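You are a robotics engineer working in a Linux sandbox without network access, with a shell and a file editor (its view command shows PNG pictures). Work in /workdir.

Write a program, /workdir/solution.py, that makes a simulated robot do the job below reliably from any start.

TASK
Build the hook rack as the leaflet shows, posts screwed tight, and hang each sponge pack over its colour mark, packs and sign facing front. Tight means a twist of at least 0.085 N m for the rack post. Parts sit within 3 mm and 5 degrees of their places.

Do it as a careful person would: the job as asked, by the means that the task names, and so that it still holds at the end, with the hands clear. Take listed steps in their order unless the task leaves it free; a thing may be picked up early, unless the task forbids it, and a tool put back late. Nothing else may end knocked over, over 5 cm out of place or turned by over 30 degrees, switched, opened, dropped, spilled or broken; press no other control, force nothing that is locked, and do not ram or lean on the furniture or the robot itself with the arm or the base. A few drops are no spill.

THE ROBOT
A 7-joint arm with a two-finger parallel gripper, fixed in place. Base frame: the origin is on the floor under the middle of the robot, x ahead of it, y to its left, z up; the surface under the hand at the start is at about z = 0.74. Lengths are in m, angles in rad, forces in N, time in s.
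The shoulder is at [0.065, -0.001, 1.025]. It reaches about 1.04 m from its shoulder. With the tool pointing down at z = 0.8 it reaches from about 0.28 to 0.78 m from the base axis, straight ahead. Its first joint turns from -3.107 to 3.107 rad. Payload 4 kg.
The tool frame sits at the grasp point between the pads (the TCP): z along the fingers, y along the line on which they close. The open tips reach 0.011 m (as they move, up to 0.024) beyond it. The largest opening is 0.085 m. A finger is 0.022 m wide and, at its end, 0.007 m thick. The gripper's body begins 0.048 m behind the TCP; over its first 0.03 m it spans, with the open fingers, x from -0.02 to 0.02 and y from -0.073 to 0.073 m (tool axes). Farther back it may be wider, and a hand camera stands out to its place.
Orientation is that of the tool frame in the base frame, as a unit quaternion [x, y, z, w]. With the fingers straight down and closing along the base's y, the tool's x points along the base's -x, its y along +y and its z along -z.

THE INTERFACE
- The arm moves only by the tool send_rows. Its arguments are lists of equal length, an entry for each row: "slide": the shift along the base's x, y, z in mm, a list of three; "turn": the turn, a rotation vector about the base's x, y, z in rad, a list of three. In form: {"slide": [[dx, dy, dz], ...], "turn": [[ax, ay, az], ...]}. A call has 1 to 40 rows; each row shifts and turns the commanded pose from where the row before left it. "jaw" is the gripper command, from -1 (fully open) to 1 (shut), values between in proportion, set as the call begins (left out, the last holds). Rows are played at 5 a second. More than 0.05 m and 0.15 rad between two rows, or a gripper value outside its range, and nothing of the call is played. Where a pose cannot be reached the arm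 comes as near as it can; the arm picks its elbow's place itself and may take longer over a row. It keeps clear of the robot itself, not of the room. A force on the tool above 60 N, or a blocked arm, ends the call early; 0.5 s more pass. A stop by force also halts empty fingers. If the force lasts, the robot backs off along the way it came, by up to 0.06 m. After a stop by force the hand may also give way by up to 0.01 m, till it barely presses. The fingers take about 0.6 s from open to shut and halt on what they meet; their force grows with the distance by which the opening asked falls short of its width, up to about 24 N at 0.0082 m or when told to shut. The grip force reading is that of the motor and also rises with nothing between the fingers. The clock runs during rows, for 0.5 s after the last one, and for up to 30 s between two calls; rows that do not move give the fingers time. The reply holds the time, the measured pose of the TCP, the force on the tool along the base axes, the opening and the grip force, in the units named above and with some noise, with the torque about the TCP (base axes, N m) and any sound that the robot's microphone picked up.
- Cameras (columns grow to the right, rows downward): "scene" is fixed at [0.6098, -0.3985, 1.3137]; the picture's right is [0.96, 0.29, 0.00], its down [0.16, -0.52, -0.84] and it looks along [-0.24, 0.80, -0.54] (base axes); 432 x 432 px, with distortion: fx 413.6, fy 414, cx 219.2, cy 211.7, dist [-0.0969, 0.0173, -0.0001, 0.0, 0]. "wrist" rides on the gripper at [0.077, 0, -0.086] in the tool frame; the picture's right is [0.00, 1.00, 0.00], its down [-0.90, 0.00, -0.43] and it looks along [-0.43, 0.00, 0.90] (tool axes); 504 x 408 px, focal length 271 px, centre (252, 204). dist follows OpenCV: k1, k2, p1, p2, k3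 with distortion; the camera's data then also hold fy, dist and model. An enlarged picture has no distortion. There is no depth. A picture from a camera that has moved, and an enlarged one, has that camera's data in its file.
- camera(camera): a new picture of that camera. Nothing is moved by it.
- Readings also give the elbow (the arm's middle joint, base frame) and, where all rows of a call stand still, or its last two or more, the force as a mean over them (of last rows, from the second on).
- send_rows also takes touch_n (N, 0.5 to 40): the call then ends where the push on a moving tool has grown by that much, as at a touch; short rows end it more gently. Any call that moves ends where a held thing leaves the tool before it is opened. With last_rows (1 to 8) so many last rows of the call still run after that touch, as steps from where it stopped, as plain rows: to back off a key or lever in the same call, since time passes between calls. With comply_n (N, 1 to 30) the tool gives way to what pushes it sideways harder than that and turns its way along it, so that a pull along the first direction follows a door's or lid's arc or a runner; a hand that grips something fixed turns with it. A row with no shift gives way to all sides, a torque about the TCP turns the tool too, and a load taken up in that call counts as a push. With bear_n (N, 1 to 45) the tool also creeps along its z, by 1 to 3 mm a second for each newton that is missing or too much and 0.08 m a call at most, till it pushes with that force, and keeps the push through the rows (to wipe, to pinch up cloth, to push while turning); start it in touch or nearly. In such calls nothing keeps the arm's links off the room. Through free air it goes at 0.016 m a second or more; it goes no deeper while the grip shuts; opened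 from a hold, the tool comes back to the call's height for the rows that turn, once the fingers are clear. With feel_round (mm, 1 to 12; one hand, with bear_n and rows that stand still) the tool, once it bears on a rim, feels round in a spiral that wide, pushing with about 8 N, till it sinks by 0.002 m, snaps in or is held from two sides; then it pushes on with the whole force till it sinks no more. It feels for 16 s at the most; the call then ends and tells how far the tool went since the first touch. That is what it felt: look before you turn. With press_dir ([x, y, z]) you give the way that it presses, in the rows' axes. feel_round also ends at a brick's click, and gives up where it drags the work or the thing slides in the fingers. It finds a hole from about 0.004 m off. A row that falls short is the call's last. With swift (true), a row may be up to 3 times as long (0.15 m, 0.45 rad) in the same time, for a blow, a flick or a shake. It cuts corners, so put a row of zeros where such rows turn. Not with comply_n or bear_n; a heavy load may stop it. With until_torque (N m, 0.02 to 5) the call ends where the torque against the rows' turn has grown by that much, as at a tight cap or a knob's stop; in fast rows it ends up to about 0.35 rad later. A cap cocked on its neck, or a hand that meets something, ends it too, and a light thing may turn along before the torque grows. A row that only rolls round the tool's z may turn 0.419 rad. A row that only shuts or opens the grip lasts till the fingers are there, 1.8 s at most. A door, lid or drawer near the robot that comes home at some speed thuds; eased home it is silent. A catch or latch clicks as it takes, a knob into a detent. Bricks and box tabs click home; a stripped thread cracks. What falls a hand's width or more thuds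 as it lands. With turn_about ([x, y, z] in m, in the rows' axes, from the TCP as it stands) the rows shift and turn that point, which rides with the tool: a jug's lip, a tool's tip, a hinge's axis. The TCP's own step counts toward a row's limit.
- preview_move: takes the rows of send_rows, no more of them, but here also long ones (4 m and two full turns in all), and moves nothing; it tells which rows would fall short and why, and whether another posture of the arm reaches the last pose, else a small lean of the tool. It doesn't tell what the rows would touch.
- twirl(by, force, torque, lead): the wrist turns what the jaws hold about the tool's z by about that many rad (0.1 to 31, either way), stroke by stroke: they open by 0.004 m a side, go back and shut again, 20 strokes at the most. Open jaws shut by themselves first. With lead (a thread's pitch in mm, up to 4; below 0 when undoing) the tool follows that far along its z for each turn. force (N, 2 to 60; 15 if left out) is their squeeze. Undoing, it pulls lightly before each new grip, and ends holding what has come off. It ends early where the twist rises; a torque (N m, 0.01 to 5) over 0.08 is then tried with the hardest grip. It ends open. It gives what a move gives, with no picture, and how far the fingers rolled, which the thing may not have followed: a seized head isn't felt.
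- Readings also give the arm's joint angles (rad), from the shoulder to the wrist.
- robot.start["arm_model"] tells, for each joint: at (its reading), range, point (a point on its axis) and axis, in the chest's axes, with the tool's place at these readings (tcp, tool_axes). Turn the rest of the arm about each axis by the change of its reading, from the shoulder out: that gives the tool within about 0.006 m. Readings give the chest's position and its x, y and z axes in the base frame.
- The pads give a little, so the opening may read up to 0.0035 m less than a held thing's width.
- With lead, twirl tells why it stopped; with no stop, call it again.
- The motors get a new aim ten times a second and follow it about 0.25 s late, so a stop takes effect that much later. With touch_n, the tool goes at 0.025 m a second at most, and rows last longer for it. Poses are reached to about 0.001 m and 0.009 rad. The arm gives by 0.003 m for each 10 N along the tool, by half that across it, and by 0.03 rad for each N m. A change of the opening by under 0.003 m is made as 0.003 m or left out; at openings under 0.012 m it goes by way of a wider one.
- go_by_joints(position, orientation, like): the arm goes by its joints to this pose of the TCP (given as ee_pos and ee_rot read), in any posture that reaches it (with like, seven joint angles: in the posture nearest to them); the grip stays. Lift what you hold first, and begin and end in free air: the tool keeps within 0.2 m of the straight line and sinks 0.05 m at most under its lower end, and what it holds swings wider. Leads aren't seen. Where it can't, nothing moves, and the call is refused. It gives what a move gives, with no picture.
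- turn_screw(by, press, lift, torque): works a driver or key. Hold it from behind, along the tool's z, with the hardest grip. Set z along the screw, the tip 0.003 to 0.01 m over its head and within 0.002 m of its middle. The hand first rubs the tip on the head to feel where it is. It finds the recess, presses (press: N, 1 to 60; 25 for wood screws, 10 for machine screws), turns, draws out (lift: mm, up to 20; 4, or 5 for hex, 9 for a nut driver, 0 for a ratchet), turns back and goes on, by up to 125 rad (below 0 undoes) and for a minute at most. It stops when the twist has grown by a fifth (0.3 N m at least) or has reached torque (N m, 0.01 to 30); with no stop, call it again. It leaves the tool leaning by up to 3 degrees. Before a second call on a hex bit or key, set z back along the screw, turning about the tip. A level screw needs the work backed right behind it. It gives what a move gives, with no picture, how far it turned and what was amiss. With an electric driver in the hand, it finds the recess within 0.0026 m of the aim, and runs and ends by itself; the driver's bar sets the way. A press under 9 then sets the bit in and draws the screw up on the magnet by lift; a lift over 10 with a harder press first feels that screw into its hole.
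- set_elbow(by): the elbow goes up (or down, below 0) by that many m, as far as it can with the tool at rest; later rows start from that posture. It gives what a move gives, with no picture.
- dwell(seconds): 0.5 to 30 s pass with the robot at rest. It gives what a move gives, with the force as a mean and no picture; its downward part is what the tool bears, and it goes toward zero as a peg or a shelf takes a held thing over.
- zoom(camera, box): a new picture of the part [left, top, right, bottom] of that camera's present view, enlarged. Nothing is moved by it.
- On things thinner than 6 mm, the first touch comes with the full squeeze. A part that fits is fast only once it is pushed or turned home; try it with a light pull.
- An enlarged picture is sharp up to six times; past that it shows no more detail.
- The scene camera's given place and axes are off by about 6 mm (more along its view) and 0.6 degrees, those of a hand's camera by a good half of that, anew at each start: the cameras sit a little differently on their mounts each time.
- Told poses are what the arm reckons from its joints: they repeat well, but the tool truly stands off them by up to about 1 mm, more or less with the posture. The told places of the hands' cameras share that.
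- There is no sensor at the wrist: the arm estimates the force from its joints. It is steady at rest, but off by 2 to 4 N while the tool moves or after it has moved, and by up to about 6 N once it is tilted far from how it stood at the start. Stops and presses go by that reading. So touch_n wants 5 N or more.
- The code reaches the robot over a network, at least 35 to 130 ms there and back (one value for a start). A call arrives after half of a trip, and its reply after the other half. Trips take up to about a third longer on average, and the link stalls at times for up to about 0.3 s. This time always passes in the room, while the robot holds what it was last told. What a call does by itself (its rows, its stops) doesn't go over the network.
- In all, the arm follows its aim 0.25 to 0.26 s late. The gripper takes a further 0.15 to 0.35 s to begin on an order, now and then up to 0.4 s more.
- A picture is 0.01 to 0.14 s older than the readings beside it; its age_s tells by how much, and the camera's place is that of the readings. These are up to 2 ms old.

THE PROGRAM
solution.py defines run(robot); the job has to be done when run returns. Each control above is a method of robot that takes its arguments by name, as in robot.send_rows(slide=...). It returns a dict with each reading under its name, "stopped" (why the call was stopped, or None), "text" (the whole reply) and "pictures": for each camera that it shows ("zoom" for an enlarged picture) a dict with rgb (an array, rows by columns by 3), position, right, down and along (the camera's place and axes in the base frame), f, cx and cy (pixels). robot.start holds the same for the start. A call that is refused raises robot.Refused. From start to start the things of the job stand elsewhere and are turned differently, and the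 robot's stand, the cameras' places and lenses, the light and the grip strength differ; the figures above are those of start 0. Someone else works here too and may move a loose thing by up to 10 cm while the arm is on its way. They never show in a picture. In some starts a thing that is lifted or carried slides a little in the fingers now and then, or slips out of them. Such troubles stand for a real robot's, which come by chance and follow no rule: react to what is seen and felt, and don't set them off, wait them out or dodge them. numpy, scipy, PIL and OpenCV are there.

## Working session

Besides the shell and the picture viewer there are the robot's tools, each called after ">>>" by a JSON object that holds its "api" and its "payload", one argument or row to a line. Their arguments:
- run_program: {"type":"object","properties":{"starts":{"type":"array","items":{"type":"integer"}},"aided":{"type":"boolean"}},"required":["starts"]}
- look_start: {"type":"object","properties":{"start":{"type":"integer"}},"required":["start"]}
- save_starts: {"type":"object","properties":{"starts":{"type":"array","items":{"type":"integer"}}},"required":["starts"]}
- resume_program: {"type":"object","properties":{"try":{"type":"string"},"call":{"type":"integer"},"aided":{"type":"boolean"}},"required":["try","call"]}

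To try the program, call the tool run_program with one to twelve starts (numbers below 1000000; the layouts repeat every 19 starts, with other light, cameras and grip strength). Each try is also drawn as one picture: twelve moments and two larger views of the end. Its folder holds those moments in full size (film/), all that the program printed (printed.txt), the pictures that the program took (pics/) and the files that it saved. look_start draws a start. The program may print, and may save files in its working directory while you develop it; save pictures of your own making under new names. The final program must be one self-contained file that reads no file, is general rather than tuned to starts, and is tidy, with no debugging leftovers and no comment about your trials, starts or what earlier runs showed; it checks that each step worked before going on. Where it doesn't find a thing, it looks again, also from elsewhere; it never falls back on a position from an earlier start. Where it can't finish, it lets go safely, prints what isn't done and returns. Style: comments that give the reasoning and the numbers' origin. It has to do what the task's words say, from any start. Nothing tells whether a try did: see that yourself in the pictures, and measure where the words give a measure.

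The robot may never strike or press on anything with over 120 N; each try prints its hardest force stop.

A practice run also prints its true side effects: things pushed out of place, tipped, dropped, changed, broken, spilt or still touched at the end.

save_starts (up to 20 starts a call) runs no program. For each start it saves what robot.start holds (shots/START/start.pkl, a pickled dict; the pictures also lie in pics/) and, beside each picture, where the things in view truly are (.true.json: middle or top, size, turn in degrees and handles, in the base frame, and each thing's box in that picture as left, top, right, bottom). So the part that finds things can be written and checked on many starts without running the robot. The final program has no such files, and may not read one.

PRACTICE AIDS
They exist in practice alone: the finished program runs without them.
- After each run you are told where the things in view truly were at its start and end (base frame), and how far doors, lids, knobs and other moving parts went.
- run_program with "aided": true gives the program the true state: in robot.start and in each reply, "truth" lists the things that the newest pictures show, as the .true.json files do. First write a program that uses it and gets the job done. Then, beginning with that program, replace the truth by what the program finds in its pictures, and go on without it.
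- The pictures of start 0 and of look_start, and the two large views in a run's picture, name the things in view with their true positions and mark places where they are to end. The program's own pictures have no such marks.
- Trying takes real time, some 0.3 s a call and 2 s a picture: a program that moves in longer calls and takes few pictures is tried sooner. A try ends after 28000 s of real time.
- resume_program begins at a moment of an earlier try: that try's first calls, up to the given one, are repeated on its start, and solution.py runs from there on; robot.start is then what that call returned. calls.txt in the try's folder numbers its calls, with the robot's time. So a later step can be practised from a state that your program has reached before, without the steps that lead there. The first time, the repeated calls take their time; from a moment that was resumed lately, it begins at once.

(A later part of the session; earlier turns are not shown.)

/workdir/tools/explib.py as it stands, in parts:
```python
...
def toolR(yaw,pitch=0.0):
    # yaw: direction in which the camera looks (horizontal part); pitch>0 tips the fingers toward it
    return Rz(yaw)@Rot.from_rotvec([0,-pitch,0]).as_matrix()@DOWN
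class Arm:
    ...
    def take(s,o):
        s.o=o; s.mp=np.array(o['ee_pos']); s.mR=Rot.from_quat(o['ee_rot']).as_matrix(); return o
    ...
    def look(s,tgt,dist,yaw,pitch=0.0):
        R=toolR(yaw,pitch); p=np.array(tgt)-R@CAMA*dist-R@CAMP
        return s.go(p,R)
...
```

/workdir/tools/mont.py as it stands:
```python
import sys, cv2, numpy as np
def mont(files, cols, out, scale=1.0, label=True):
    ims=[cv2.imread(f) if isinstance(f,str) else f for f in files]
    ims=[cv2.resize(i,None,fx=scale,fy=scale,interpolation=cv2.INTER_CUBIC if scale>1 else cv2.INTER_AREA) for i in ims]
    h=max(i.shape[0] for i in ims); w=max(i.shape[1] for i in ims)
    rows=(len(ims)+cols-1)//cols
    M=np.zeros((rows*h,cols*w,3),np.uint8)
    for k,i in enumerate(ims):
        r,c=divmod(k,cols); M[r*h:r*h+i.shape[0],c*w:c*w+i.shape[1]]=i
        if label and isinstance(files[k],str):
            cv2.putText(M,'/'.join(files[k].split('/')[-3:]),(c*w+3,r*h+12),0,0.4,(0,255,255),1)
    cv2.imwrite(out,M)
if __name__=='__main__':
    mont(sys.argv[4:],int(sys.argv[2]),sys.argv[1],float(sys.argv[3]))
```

>>> {"api": "run_program", "payload": {
  "starts": [0],
  "aided": true
}}

```text
start 0: the program ran to its end; ended at 26 s after 32 calls; force stops 0; side effects: none; picture: runs/002_start0/film.png
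truly, at the start (base frame, m): hook rack base middle [0.454, 0.356, 0.751], turned -54.0 degrees; notched bar middle [0.325, 0.207, 0.749], turned -48.0 degrees; saddle hook middle [0.518, 0.135, 0.771], turned -49.0 degrees; saddle hook middle [0.547, 0.101, 0.771], turned -49.0 degrees; saddle hook middle [0.576, 0.067, 0.771], turned -49.0 degrees; pink sponge pack middle [0.285, 0.487, 0.785], turned -48.0 degrees; orange sponge pack middle [0.426, 0.595, 0.785], turned -80.0 degrees; purple sponge pack middle [0.184, 0.34, 0.785], turned -29.0 degrees; hook rack sign middle [0.375, 0.274, 0.766], turned -41.0 degrees; rack post middle [0.63, 0.217, 0.75], turned -93.0 degrees; rack post middle [0.666, 0.153, 0.818], turned 148.0 degrees; face powder box middle [0.039, 0.52, 0.752], turned -45.0 degrees; address label middle [0.214, 0.653, 0.815], turned -45.0 degrees; mascara box middle [0.106, 0.601, 0.751], turned -45.0 degrees; label feeder middle [0.259, 0.697, 0.777], turned -45.0 degrees; brown carton right bottom flap middle [-0.048, 0.638, 0.744], turned to -0.0 degrees (shut 90.0, open 0.0)
truly, at the end (base frame, m): hook rack base middle [0.454, 0.356, 0.751], turned -54.0 degrees; notched bar middle [0.325, 0.207, 0.749], turned -48.0 degrees; saddle hook middle [0.518, 0.135, 0.771], turned -49.0 degrees; saddle hook middle [0.547, 0.101, 0.771], turned -49.0 degrees; saddle hook middle [0.576, 0.067, 0.771], turned -49.0 degrees; pink sponge pack middle [0.285, 0.487, 0.785], turned -48.0 degrees; orange sponge pack middle [0.426, 0.595, 0.785], turned -80.0 degrees; purple sponge pack middle [0.184, 0.34, 0.785], turned -29.0 degrees; hook rack sign middle [0.375, 0.274, 0.766], turned -41.0 degrees; rack post middle [0.63, 0.217, 0.75],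 turned -93.0 degrees; rack post middle [0.666, 0.153, 0.818], turned 148.0 degrees; address label middle [0.214, 0.653, 0.815], turned -45.0 degrees; mascara box middle [0.106, 0.601, 0.751], turned -45.0 degrees; face powder box middle [0.039, 0.52, 0.752], turned -45.0 degrees; label feeder middle [0.259, 0.697, 0.777], turned -45.0 degrees; brown carton right wall middle [0.007, 0.693, 0.744], turned to 2.0 degrees (shut 90.0, open 0.0)
truly, parts that move: brown carton right bottom flap turns from 90 (shut) to 0 (open) degrees: -0 at the start, -0 to -0 on the way, -0 at the end; brown carton right wall turns from 90 (shut) to 0 (open) degrees: 2 at the start, 2 to 2 on the way, 2 at the end
271.2 252.0 204.0 0.48 None
go [0.5552 0.3952 0.9922] -> [0.556  0.3953 0.9927] rot err [-0.  0. -0.] None [] t 5.2 1.61 [0.202, 0.546, -0.654, 1.618, 0.559, 0.506, 2.833]
leaf (408, 504, 3) 271.2 252.0 204.0 0.66 None
leafz0 (408, 504, 3) 650.8 604.8 393.6 0.35 None
leafz1 (408, 504, 3) 650.8 252.0 393.6 0.39 None
leafz2 (408, 504, 3) 650.8 -100.8 393.6 0.31 None
leafz3 (408, 504, 3) 650.8 604.8 33.6 0.34 None
leafz4 (408, 504, 3) 650.8 252.0 33.6 0.33 None
leafz5 (408, 504, 3) 650.8 -100.8 33.6 0.31 None
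go [0.3  0.3  1.05] -> [0.2997 0.2996 1.0502] rot err [-0.005  0.007 -0.   ] None [] t 7.6 1.06 [0.225, 0.284, -0.873, 1.62, 0.227, 1.332, 2.796]
go [0.4328 0.3348 0.8949] -> [0.4334 0.3355 0.8951] rot err [-0.002 -0.001 -0.   ] None [] t 9.3 0.89 [0.325, 0.705, -0.689, 1.524, 0.483, 1.087, 2.805]
base (408, 504, 3) 271.2 252.0 204.0 0.59 None
go [0.5349 0.0889 0.8828] -> [0.5348 0.0895 0.8828] rot err [-0.003  0.001 -0.   ] None [] t 11.9 1.54 [-0.442, 0.909, -1.178, 1.599, 0.874, 1.244, 3.028]
hooks (408, 504, 3) 271.2 252.0 204.0 0.7 None
hooksz (408, 504, 3) 813.5 252.0 204.0 0.39 None
go [0.4886 0.1419 0.8591] -> [0.489  0.1415 0.8581] rot err [0.001 0.002 0.001] None [] t 15.5 2.21 [0.517, 0.532, -0.183, 2.042, 1.044, 0.703, 0.997]
hooks2 (408, 504, 3) 271.2 252.0 204.0 0.81 None
hooks2z (408, 504, 3) 813.5 252.0 204.0 0.5 None
go [0.3  0.2  1.05] -> [0.3006 0.1991 1.0502] rot err [-0.001  0.002  0.001] None [] t 18.4 1.74 [-0.539, 0.367, -1.602, 1.798, 0.374, 1.368, 2.782]
go [0.3288 0.2188 0.8999] -> [0.3288 0.2184 0.8999] rot err [0.    0.    0.001] None [] t 19.9 1.25 [-0.15, 0.592, -1.197, 2.023, 0.667, 0.995, 2.539]
bars (408, 504, 3) 271.2 252.0 204.0 0.44 None
barsz0 (408, 504, 3) 813.5 636.0 204.0 0.48 None
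barsz1 (408, 504, 3) 813.5 252.0 204.0 0.42 None
barsz2 (408, 504, 3) 813.5 -144.0 204.0 0.46 None
go [0.5811 0.1211 0.9423] -> [0.5825 0.1213 0.9425] rot err [-0.003 -0.005 -0.001] None [] t 22.1 1.26 [-0.625, 0.925, -1.412, 1.651, 0.972, 1.051, 2.998]
posts (408, 504, 3) 271.2 252.0 204.0 0.46 None
postsz (408, 504, 3) 542.3 252.0 208.0 0.5 None
go [0.3  0.3  1.05] -> [0.3012 0.3004 1.0506] rot err [-0.003  0.003  0.004] None [] t 24.5 1.36 [-0.007, 0.538, -1.426, 1.604, 0.538, 1.464, 2.468]
go [0.2312 0.4332 0.9062] -> [0.232  0.433  0.9068] rot err [ 0.003 -0.004 -0.002] None [] t 26.3 1.37 [0.595, 0.579, -1.018, 1.963, 1.035, 0.838, 1.74]
pack (408, 504, 3) 271.2 252.0 204.0 0.4 None
packz (408, 504, 3) 813.5 252.0 204.0 0.53 None
```

```bash
cd /workdir; ls runs/002_start0 runs/002_start0/*/ | head -100; head -30 runs/002_start0/printed.txt; cat runs/002_start0/calls.txt | head
```

```text
runs/002_start0:
bars.pkl
bars.png
barsz0.pkl
barsz0.png
barsz1.pkl
barsz1.png
barsz2.pkl
barsz2.png
base.pkl
base.png
calls.txt
film
film.png
hooks.pkl
hooks.png
hooks2.pkl
hooks2.png
hooks2z.pkl
hooks2z.png
hooksz.pkl
hooksz.png
leaf.pkl
leaf.png
leafz0.pkl
leafz0.png
leafz1.pkl
leafz1.png
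leafz2.pkl
leafz2.png
leafz3.pkl
leafz3.png
leafz4.pkl
leafz4.png
leafz5.pkl
leafz5.png
over.pkl
over.png
pack.pkl
pack.png
packz.pkl
packz.png
pics
posts.pkl
posts.png
postsz.pkl
postsz.png
printed.txt
solution.py

runs/002_start0/film/:
00_0s.png
01_0s.png
02_5s.png
03_5s.png
04_12s.png
05_12s.png
06_18s.png
07_18s.png
08_25s.png
09_25s.png
10_26s.png
11_26s.png

runs/002_start0/pics/:
000_scene.json
000_scene.png
000_wrist.json
000_wrist.png
002_wrist.json
002_wrist.png
005_wrist.json
005_wrist.png
006_zoom.json
006_zoom.png
007_zoom.json
007_zoom.png
008_zoom.json
008_zoom.png
009_zoom.json
009_zoom.png
010_zoom.json
010_zoom.png
011_zoom.json
011_zoom.png
014_wrist.json
014_wrist.png
017_wrist.json
017_wrist.png
018_zoom.json
018_zoom.png
020_wrist.json
020_wrist.png
021_zoom.json
021_zoom.png
025_wrist.json
025_wrist.png
026_zoom.json
026_zoom.png
027_zoom.json
['Refused', '__class__', '__copy__', '__deepcopy__', '__delattr__', '__dict__', '__dir__', '__doc__', '__eq__', '__firstlineno__', '__format__', '__ge__', '__getattr__', '__getattribute__', '__getstate__', '__gt__', '__hash__', '__init__', '__init_subclass__', '__le__', '__lt__', '__module__', '__ne__', '__new__', '__reduce__', '__reduce_ex__', '__repr__', '__setattr__', '__sizeof__', '__static_attributes__', '__str__', '__subclasshook__', '__weakref__', '_answer', '_n', 'start']
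['hook rack base', 'notched bar', 'saddle hook', 'saddle hook', 'saddle hook', 'pink sponge pack', 'orange sponge pack', 'purple sponge pack', 'hook rack sign', 'rack post', 'rack post', 'face powder box', 'address label', 'mascara box', 'label feeder', 'brown carton right bottom flap']
go [0.3  0.3  1.05] -> [0.2997 0.3004 1.0498] rot err [ 0.  0. -0.] None [] t 2.5 1.57 [0.4, 0.246, -0.628, 1.616, 0.147, 1.328, 2.88]
time_s: 2.5
ee_pos: [0.2997, 0.3004, 1.0498]
ee_rot: [-0.383, 0.924, 0.0, 0.0]
contact_force: [-1.3, -1.9, -0.5]
torque: [0.37, 0.05, -0.18]
grip_width: 0.0851
grasp_force: 0.0
joint angles: [0.4, 0.246, -0.628, 1.616, 0.147, 1.328, 2.88]
elbow: [0.1528, 0.0318, 1.4341]
joints allow a turn about the tool's z of: [6.109, -0.175]
chest position: [0.0001, 0.0, 1.0249]
chest axes: [[1.0, 0.0, 0.0], [0.0, 1.0, 0.0], [0.0, 0.0, 1.0]]
over (408, 504, 3) 271.2 252.0 204.0 0.48 None
go [0.5552 0.3952 0.9922] -> [0.556  0.3953 0.9927] rot err [-0.  0. -0.] None [] t 5.2 1.61 [0.202, 0.546, -0.654, 1.618, 0.559, 0.506, 2.833]
leaf (408, 504, 3) 271.2 252.0 204.0 0.66 None
leafz0 (408, 504, 3) 650.8 604.8 393.6 0.35 None
leafz1 (408, 504, 3) 650.8 252.0 393.6 0.39 None
leafz2 (408, 504, 3) 650.8 -100.8 393.6 0.31 None
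leafz3 (408, 504, 3) 650.8 604.8 33.6 0.34 None
leafz4 (408, 504, 3) 650.8 252.0 33.6 0.33 None
leafz5 (408, 504, 3) 650.8 -100.8 33.6 0.31 None
go [0.3  0.3  1.05] -> [0.2997 0.2996 1.0502] rot err [-0.005  0.007 -0.   ] None [] t 7.6 1.06 [0.225, 0.284, -0.873, 1.62, 0.227, 1.332, 2.796]
go [0.4328 0.3348 0.8949] -> [0.4334 0.3355 0.8951] rot err [-0.002 -0.001 -0.   ] None [] t 9.3 0.89 [0.325, 0.705, -0.689, 1.524, 0.483, 1.087, 2.805]
base (408, 504, 3) 271.2 252.0 204.0 0.59 None
go [0.5349 0.0889 0.8828] -> [0.5348 0.0895 0.8828] rot err [-0.003  0.001 -0.   ] None [] t 11.9 1.54 [-0.442, 0.909, -1.178, 1.599, 0.874, 1.244, 3.028]
hooks (408, 504, 3) 271.2 252.0 204.0 0.7 None
hooksz (408, 504, 3) 813.5 252.0 204.0 0.39 None
1 2.5 s send_rows
2 2.5 s camera
3 5.2 s send_rows
4 5.3 s camera
5 5.3 s zoom
6 5.4 s zoom
7 5.5 s zoom
8 5.5 s zoom
9 5.6 s zoom
10 5.6 s zoom
```

```bash
cd /workdir; R=runs/002_start0; python3 tools/mont.py view/a.png 3 1.2 $R/leafz{0,1,2,3,4,5}.png; python3 tools/mont.py view/b.png 4 1 $R/{over,leaf,base,hooks,hooksz,hooks2,hooks2z,bars,barsz0,barsz1,barsz2,posts,postsz,pack,packz}.png
```

```text
(no output)
```

View /workdir/view/a.png

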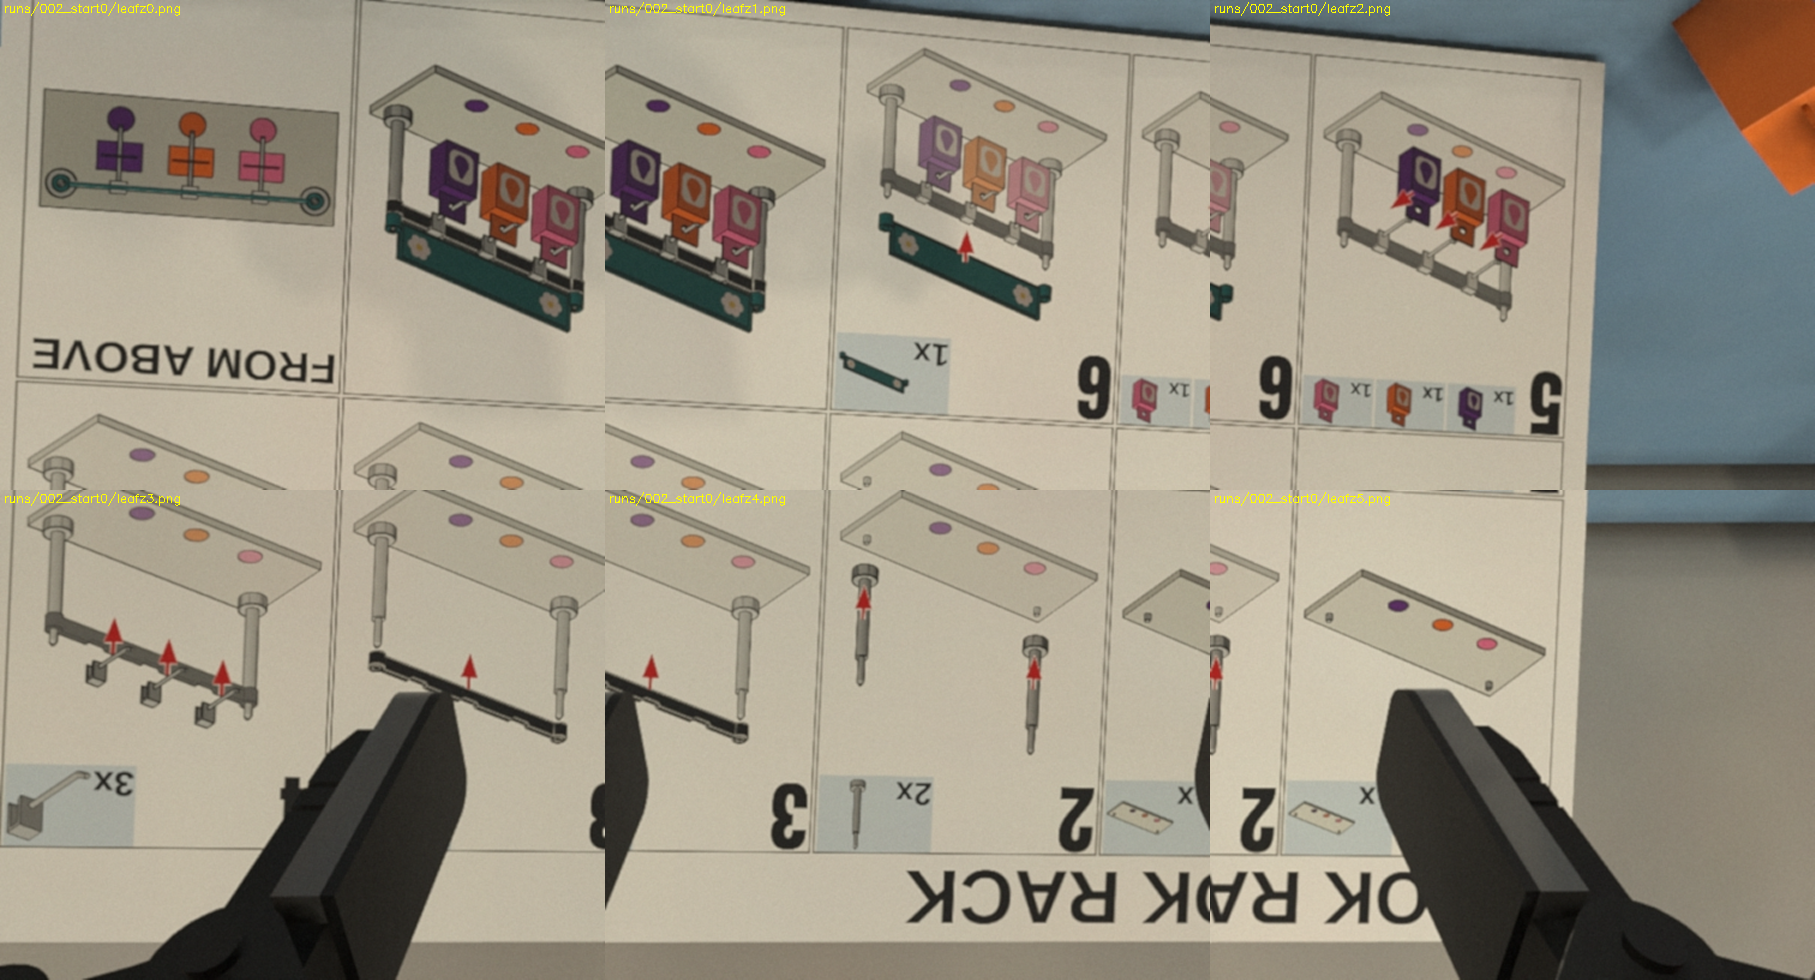

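View /workdir/view/b.png

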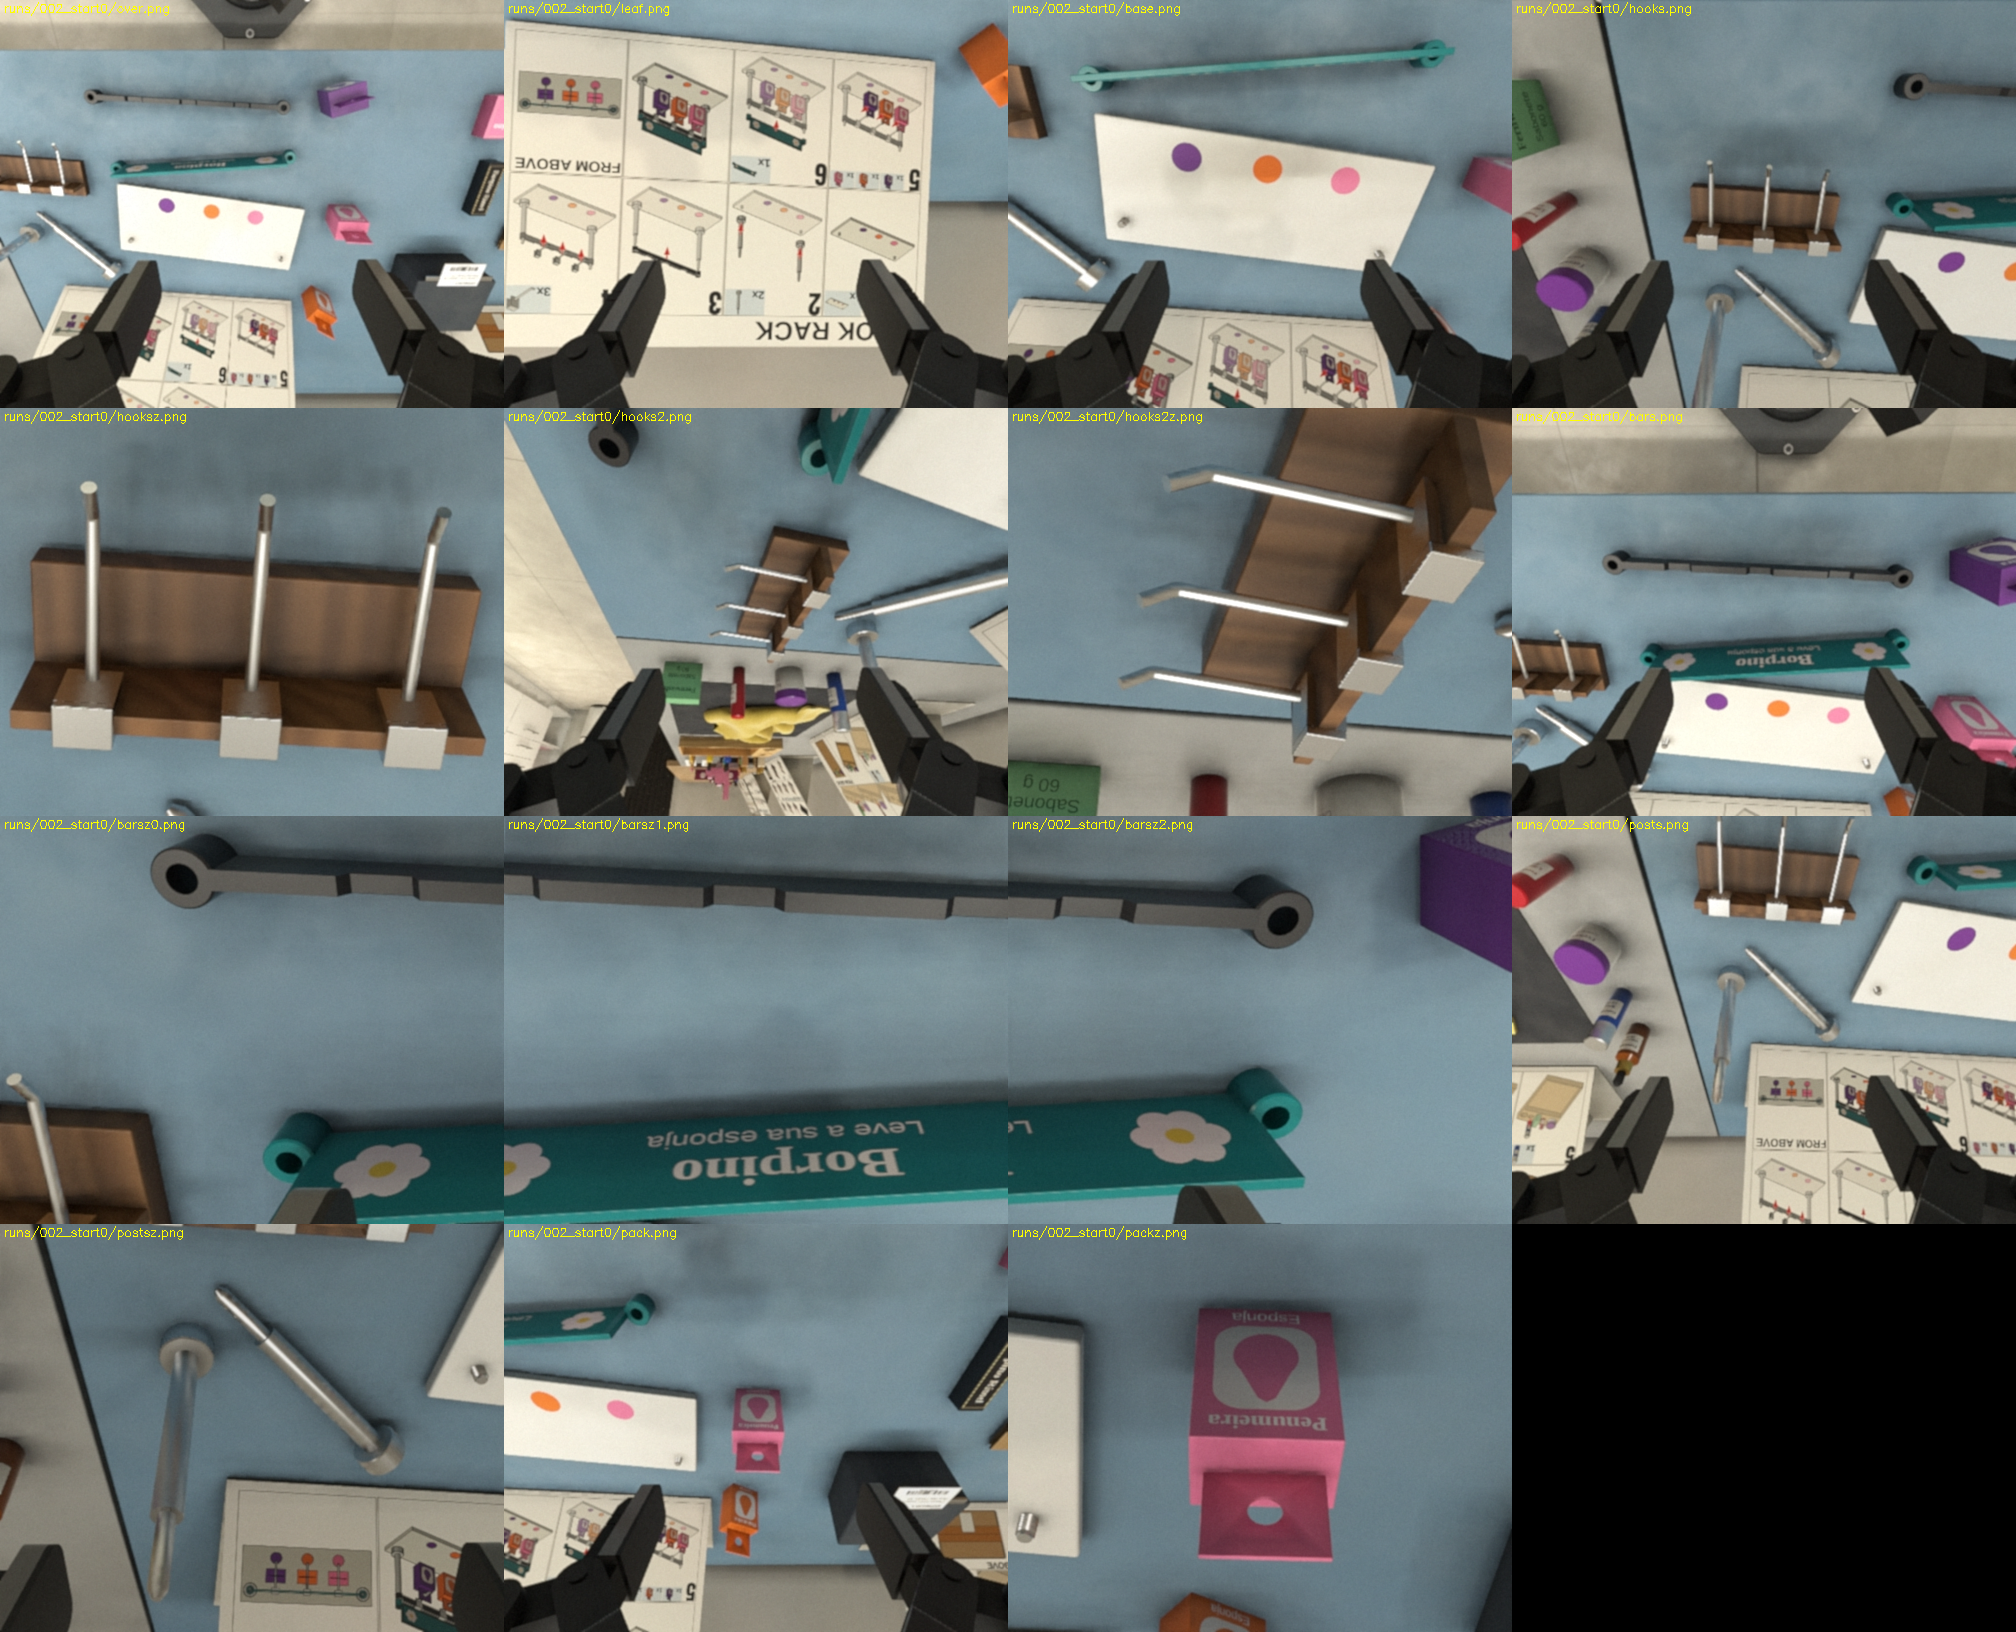

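View /workdir/runs/002_start0/film.png

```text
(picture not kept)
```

```bash
cd /workdir; python3 tools/mont.py view/a.png 4 1 shots/{12,13,14,15,16,17,18}/pics/000_scene.png shots/{3,18,14,6,16}/pics/000_wrist.png
python3 - <<'E'
import pickle,numpy as np
from scipy.spatial.transform import Rotation as Rot
np.set_printoptions(precision=4,suppress=True,linewidth=150)
for s in range(0,19,2):
    d=pickle.load(open(f'shots/{s}/start.pkl','rb'))
    m=d['arm_model']; R=np.array(m['tool_axes']).T
    w=d['pictures']['wrist']; C=np.array([w['right'],w['down'],w['along']]).T
    print(s,R.T@(w['position']-np.array(d['ee_pos'])),Rot.from_matrix(R.T@C).as_rotvec(),d['chest position'],np.array(m['tcp'])+d['chest position']-d['ee_pos'],d['joint angles'],w.keys() if s==0 else '')
E
```

```text
0 [ 0.0761  0.0007 -0.0867] [-0.3492 -0.3469  1.5435] [0.0001, 0.0, 1.0249] [0.0002 0.0001 0.0001] [1.346, 0.346, -0.033, 1.504, 0.01, 1.29, 1.759] dict_keys(['position', 'right', 'down', 'along', 'f', 'cx', 'cy', 'age_s', 'rgb'])
2 [ 0.0763  0.0008 -0.0864] [-0.3475 -0.3485  1.5437] [-0.0001, -0.0001, 1.0248] [-0.0002  0.     -0.0001] [1.326, 0.443, -0.044, 1.431, 0.021, 1.267, 1.77] 
4 [ 0.0763  0.0003 -0.0867] [-0.3506 -0.3505  1.545 ] [-0.0, 0.0, 1.025] [ 0.     -0.0001  0.0002] [-0.175, 0.346, -0.737, 1.641, 0.243, 1.248, 2.531] 
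6 [ 0.0765  0.0006 -0.0868] [-0.3489 -0.3501  1.5418] [-0.0001, -0.0001, 1.0246] [-0.0003  0.     -0.0001] [0.044, 0.489, -0.632, 1.497, 0.297, 1.251, 2.428] 
8 [ 0.0761  0.0006 -0.0865] [-0.3496 -0.3492  1.5438] [0.0, 0.0, 1.0248] [ 0.0001  0.     -0.0001] [-0.586, 0.449, -1.236, 1.457, 0.424, 1.531, 2.506] 
10 [ 0.076   0.0006 -0.0863] [-0.349  -0.3495  1.5442] [0.0002, -0.0, 1.0249] [0.0004 0.     0.    ] [0.73, 0.251, -0.106, 1.56, 0.028, 1.332, 2.302] 
12 [ 0.0764  0.0007 -0.0863] [-0.3472 -0.3505  1.5414] [0.0, -0.0001, 1.0247] [-0.0001  0.     -0.0002] [1.18, 0.408, -0.051, 1.569, 0.021, 1.162, 1.908] 
14 [ 0.0763  0.0006 -0.0867] [-0.3496 -0.3473  1.5434] [-0.0002, -0.0002, 1.0247] [-0.0001 -0.0002 -0.    ] [2.143, -0.878, 1.318, 1.634, 0.853, 1.723, 2.358] 
16 [ 0.0761  0.0004 -0.0865] [-0.3497 -0.348   1.5426] [0.0, 0.0002, 1.0246] [ 0.      0.     -0.0002] [0.672, 0.447, -0.054, 1.194, 0.023, 1.499, 2.419] 
18 [ 0.0764  0.0008 -0.0866] [-0.3501 -0.3492  1.5419] [-0.0001, 0.0, 1.0248] [-0.0002  0.      0.0001] [0.674, 0.384, -0.14, 1.511, 0.056, 1.25, 2.32] 
```

View /workdir/view/a.png

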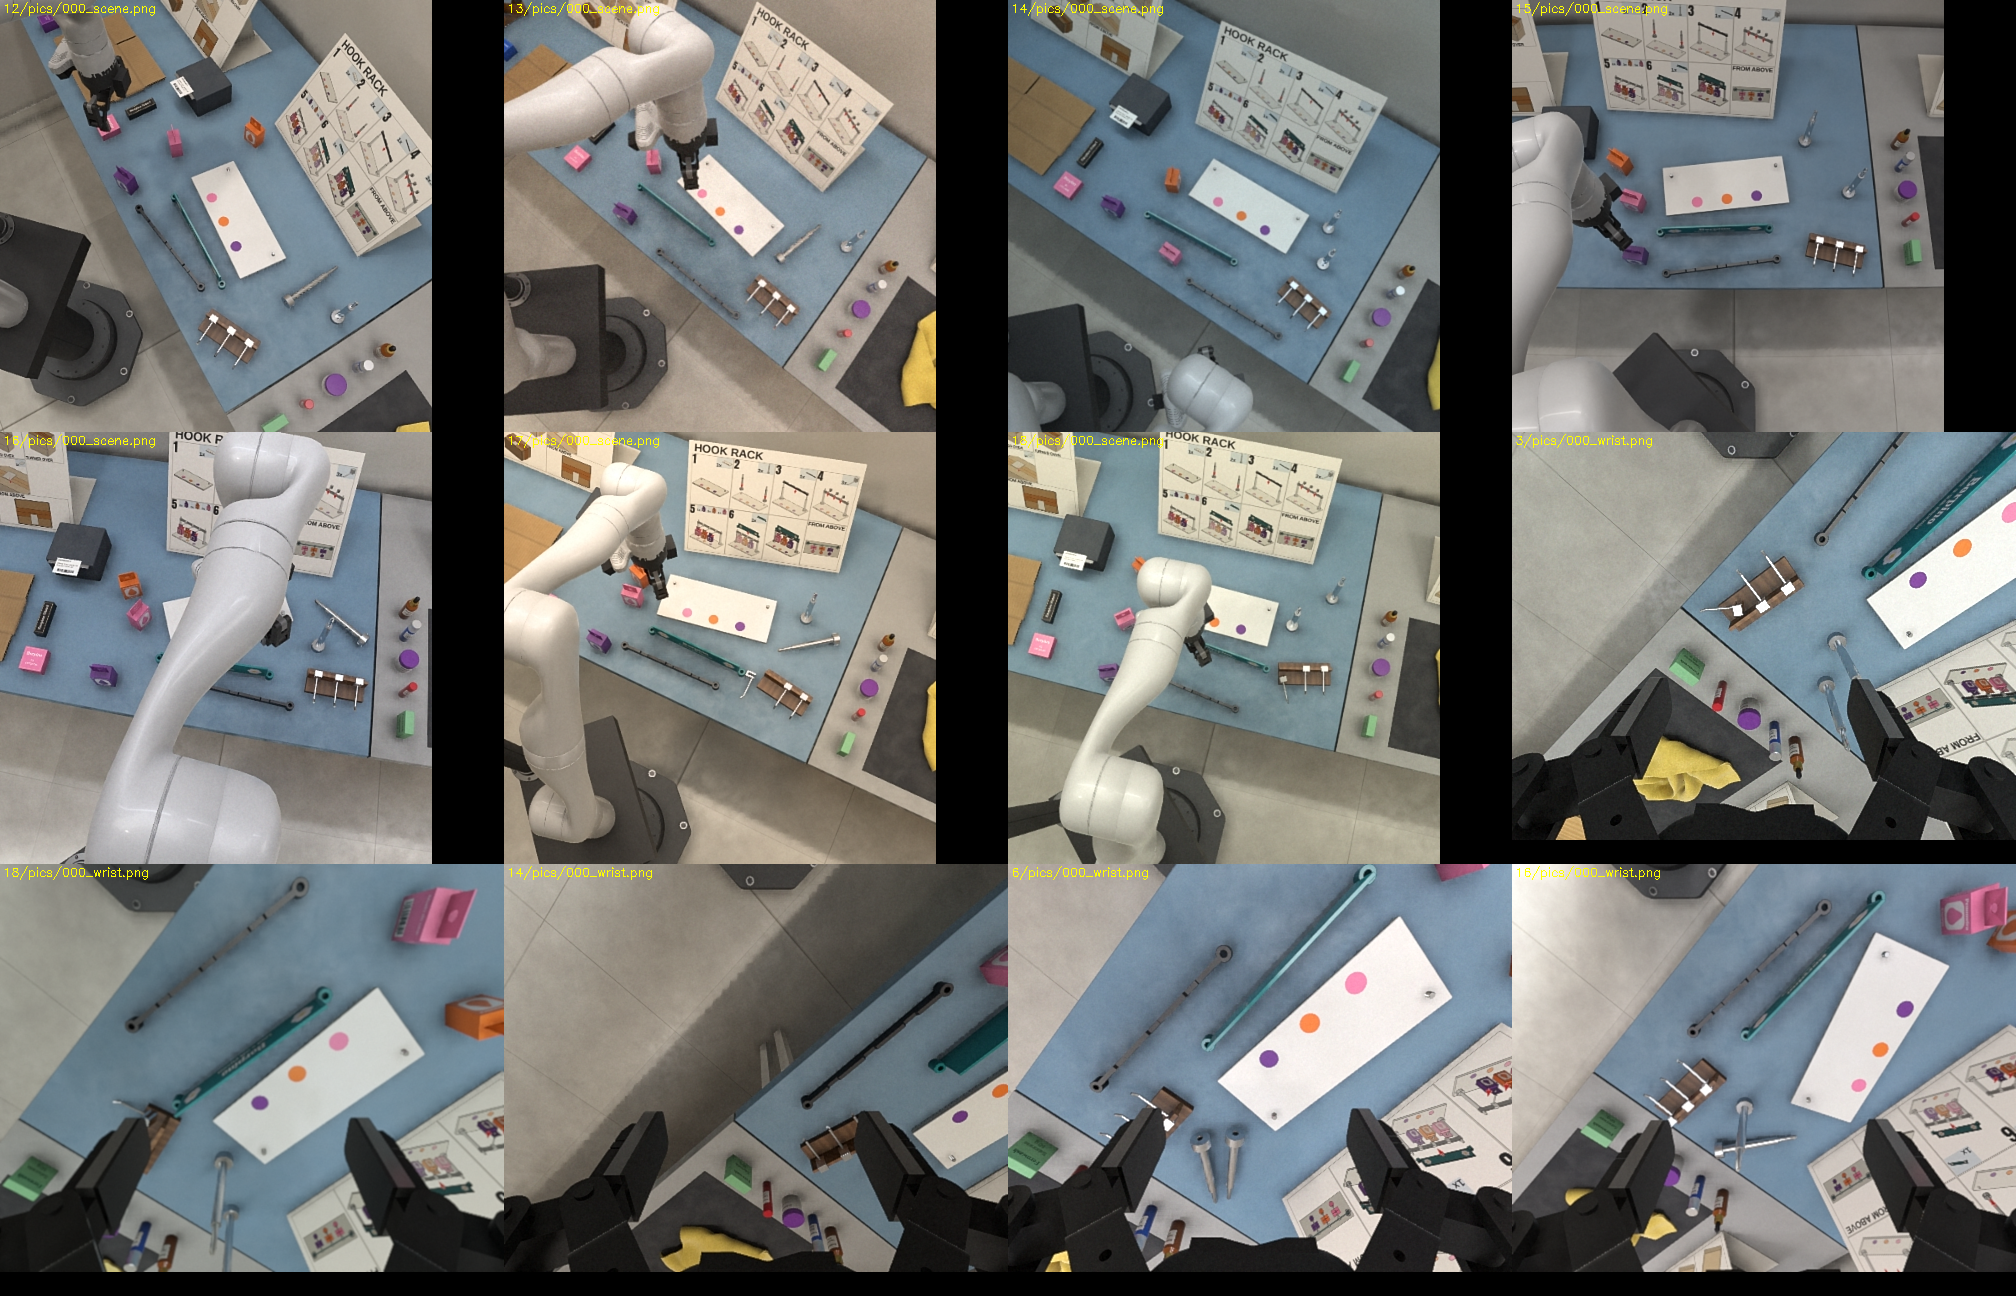

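```bash
cd /workdir; cat > tools/rect0.py <<'E'
import pickle,json,numpy as np,cv2
def proj(pic,P):
    d=P-pic['position']; z=d@pic['along']; x=d@pic['right']/z; y=d@pic['down']/z
    if 'dist' in pic:
        k=pic['dist']; r=x*x+y*y; g=1+k[0]*r+k[1]*r*r; x=x*g;y=y*g
    return np.stack([pic['cx']+pic['f']*x-.5,pic['cy']+pic.get('fy',pic['f'])*y-.5],-1)
def rect(pic,c,yaw,z,hx,hy,res):
    u,v=np.meshgrid(np.arange(-hx,hx,res),np.arange(hy,-hy,-res)); a=np.radians(yaw)
    P=np.stack([c[0]+u*np.cos(a)-v*np.sin(a),c[1]+u*np.sin(a)+v*np.cos(a),0*u+z],-1)
    q=proj(pic,P).astype(np.float32)
    return cv2.remap(np.ascontiguousarray(pic['rgb'][:,:,::-1]),q[...,0],q[...,1],cv2.INTER_CUBIC)
if __name__=='__main__':
  rows=[]
  for s in range(19):
    d=pickle.load(open(f'shots/{s}/start.pkl','rb'))
    T={t['name']:t for t in json.load(open(f'shots/{s}/pics/000_scene.true.json'))['things']}
    r=[]
    b=T['hook rack base'];n=T['notched bar']
    cam='wrist' if s not in (0,2,4,5,8,11,14) else 'scene'
    r=np.vstack([rect(d['pictures'][cam],b['centre'],b['yaw'],.752,.16,.07,.0008),rect(d['pictures']['wrist'],n['centre'],n['yaw'],.758,.16,.02,.0008)])
    cv2.putText(r,str(s),(2,14),0,.5,(0,255,255),1)
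    rows.append(r)
  import sys; sys.path.insert(0,'tools'); from mont import mont
  mont(rows,4,'view/a.png',1.0)
E
python3 tools/rect0.py
```

```text
(no output)
```

View /workdir/view/a.png

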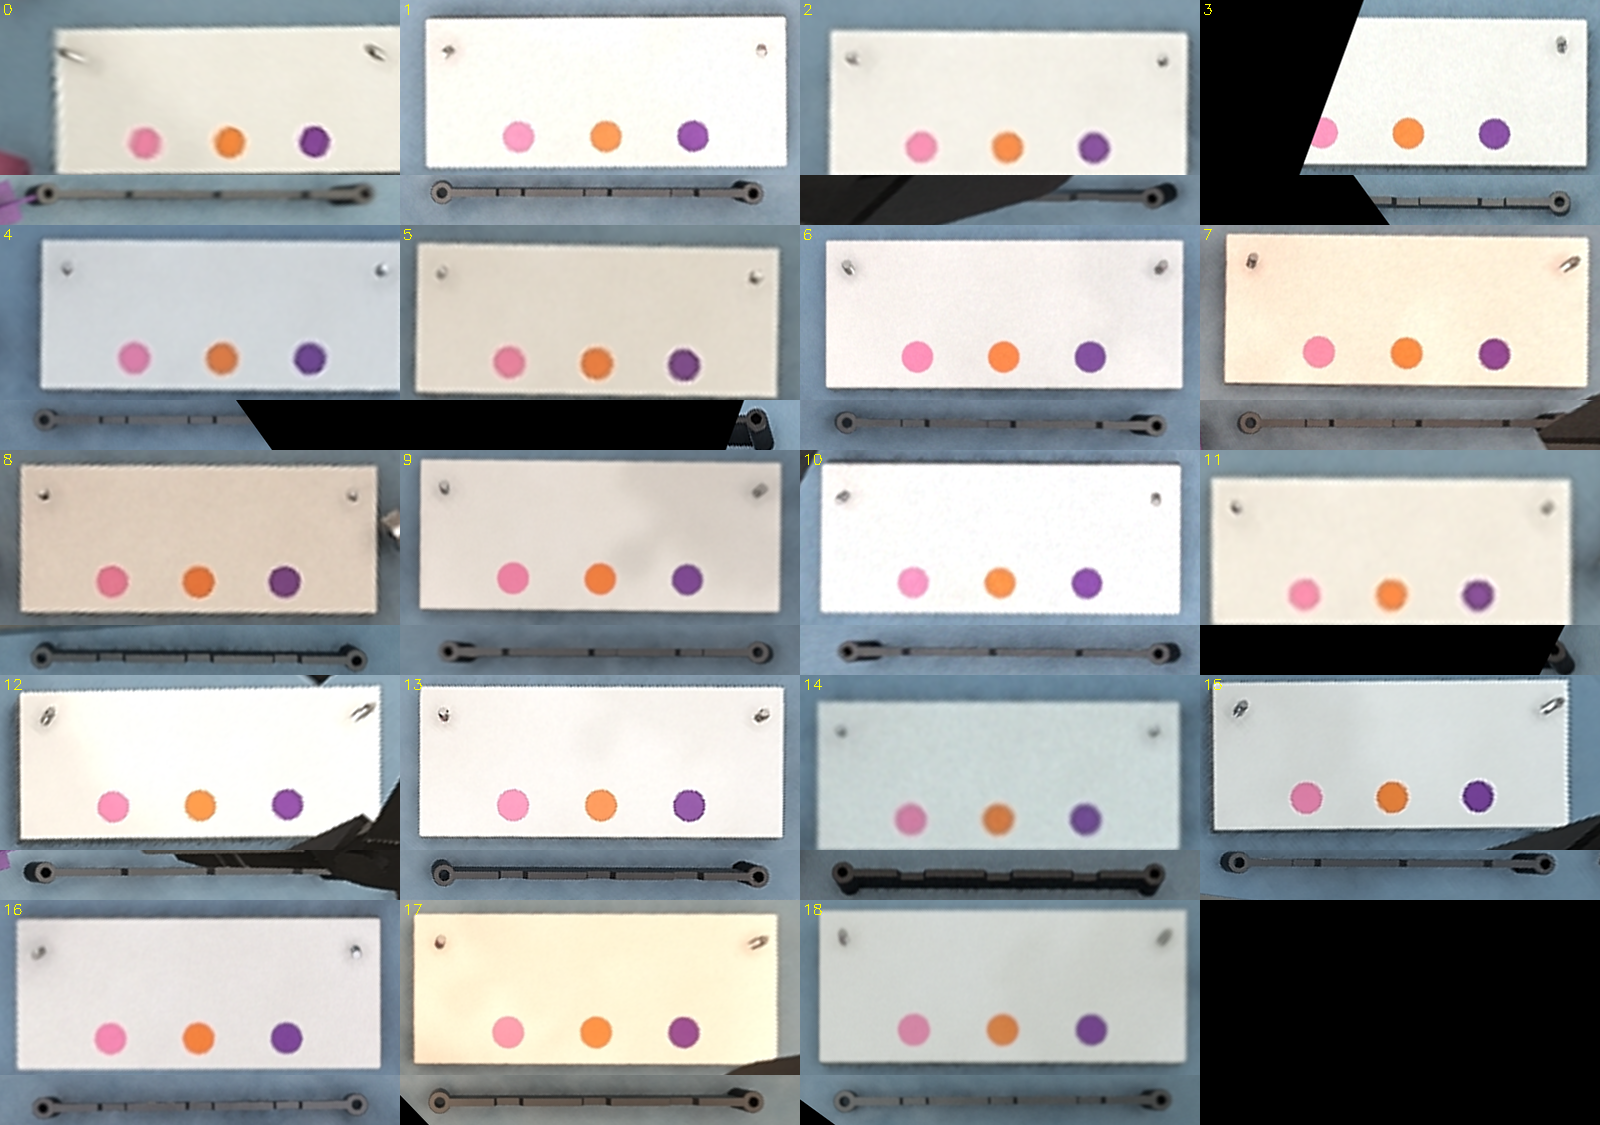

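```bash
cd /workdir; cat >> tools/explib.py <<'E'
class Kin:
    def __init__(s,start):
        m=start['arm_model']; o=np.array(start['chest position'])
        s.q0=np.array(m['at']); s.lim=np.array(m['range']); s.pt=np.array(m['point'])+o
        s.ax=np.array(m['axis']); s.ax/=np.linalg.norm(s.ax,axis=1)[:,None]
        s.tcp=np.array(m['tcp'])+o; u,_,v=np.linalg.svd(np.array(m['tool_axes']).T); s.R0=u@v
    def fk(s,q):
        R=np.eye(3); t=np.zeros(3); P=[];A=[]
        for i in range(7):
            p=R@s.pt[i]+t; a=R@s.ax[i]; P.append(p);A.append(a)
            Q=cv2.Rodrigues(a*(q[i]-s.q0[i]))[0]
            R=Q@R; t=Q@(t-p)+p
        return R@s.tcp+t,R@s.R0,np.array(P),np.array(A)
    def ik(s,p,R,q=None,it=60):
        if q is None:
            az=np.arctan2(p[1],p[0]); x=R[:,0]
            q=np.array([az,0.5,0,1.5,0,1.1,np.clip((np.arctan2(x[1],x[0])-az+np.pi)%(2*np.pi)-np.pi,-2.8,2.8)])
        q=np.array(q,float); lo=s.lim[:,0]+0.12; hi=s.lim[:,1]-0.12
        for k in range(it):
            tp,tR,P,A=s.fk(q); e=np.r_[p-tp,0.3*cv2.Rodrigues(R@tR.T)[0].ravel()]
            J=np.vstack([np.cross(A,tp-P).T,0.3*A.T])
            w=np.ones(7)
            for _ in range(2):
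                Jw=J*w; Ji=Jw.T@np.linalg.inv(Jw@Jw.T+1e-4*np.eye(6)); g=np.zeros(7); g[2]=-0.3*q[2]*(k<it-15)
                dq=w*(Ji@e+(g-Ji@Jw@g))
                w=np.where(((q<=lo)&(dq<0))|((q>=hi)&(dq>0)),0,w)
            q=np.clip(q+dq*min(1,0.4/max(1e-9,abs(dq).max())),lo,hi)
        return q,np.linalg.norm(e)
def jgo(a,p,R,like=None):
    k=a.kin=getattr(a,'kin',None) or Kin(a.r.start)
    q,e=k.ik(np.array(p,float),R); t=time.time()
    o=a.take(a.r.go_by_joints(position=list(map(float,p)),orientation=list(Rot.from_matrix(R).as_quat()),like=list(q if like is None else like)))
    a.p=np.array(p,float);a.R=R
    print('jgo',np.round(p,4),a.mp,np.round(q,2),round(e,4),o['joint angles'],o['stopped'],o['time_s'],round(time.time()-t,2))
    return o
E
cat tools/explib.py > solution.py; cat >> solution.py <<'E'
D=np.radians
def zoomat(a,name,P,half):
    pic=a.lastpic; d=np.array(P)-pic['position']; z=d@pic['along']
    u=pic['cx']+pic['f']*(d@pic['right'])/z; v=pic['cy']+pic['f']*(d@pic['down'])/z
    h,w=pic['rgb'].shape[:2]; hv=half*h/w
    u=np.clip(u,half,w-half); v=np.clip(v,hv,h-hv)
    return a.shot(name,a.lastcam,[float(u-half),float(v-hv),float(u+half),float(v+hv)])
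def shot(a,name,cam='wrist'):
    a.lastpic=a.shot(name,cam); a.lastcam=cam
    print('   q',a.o['joint angles'])
def run(robot):
    a=Arm(robot)
    o=jgo(a,[0.33,0.25,1.05],toolR(D(225))); print(o['text'])
    shot(a,'over')
    shot(a,'s0','scene'); zoomat(a,'s0z',a.mp+[0,0,.11],75)
    jgo(a,[0.33,0.25,1.05],toolR(D(285)))
    shot(a,'s1','scene'); zoomat(a,'s1z',a.mp+[0,0,.11],75)
    jgo(a,[0.33,0.25,1.05],toolR(D(200)))
    shot(a,'s2','scene'); zoomat(a,'s2z',a.mp+[0,0,.11],75)
    B=np.array([0.43,0.34,0.752]); k=0
    for yaw,pitch,dist in [(225,0,.28),(225,0,.2),(225,-25,.25),(180,0,.25),(135,0,.25),(135,20,.25),(90,0,.3),(90,15,.22),(135,-20,.25),(225,-10,.36),(270,0,.25),(315,0,.25),(315,20,.25),(315,-20,.22),(350,0,.3),(270,0,.3),(225,0,.28)]:
        a.look(B,dist,D(yaw),D(pitch)); shot(a,f'cal{k:02d}'); k+=1
E
```

```text
(no output)
```

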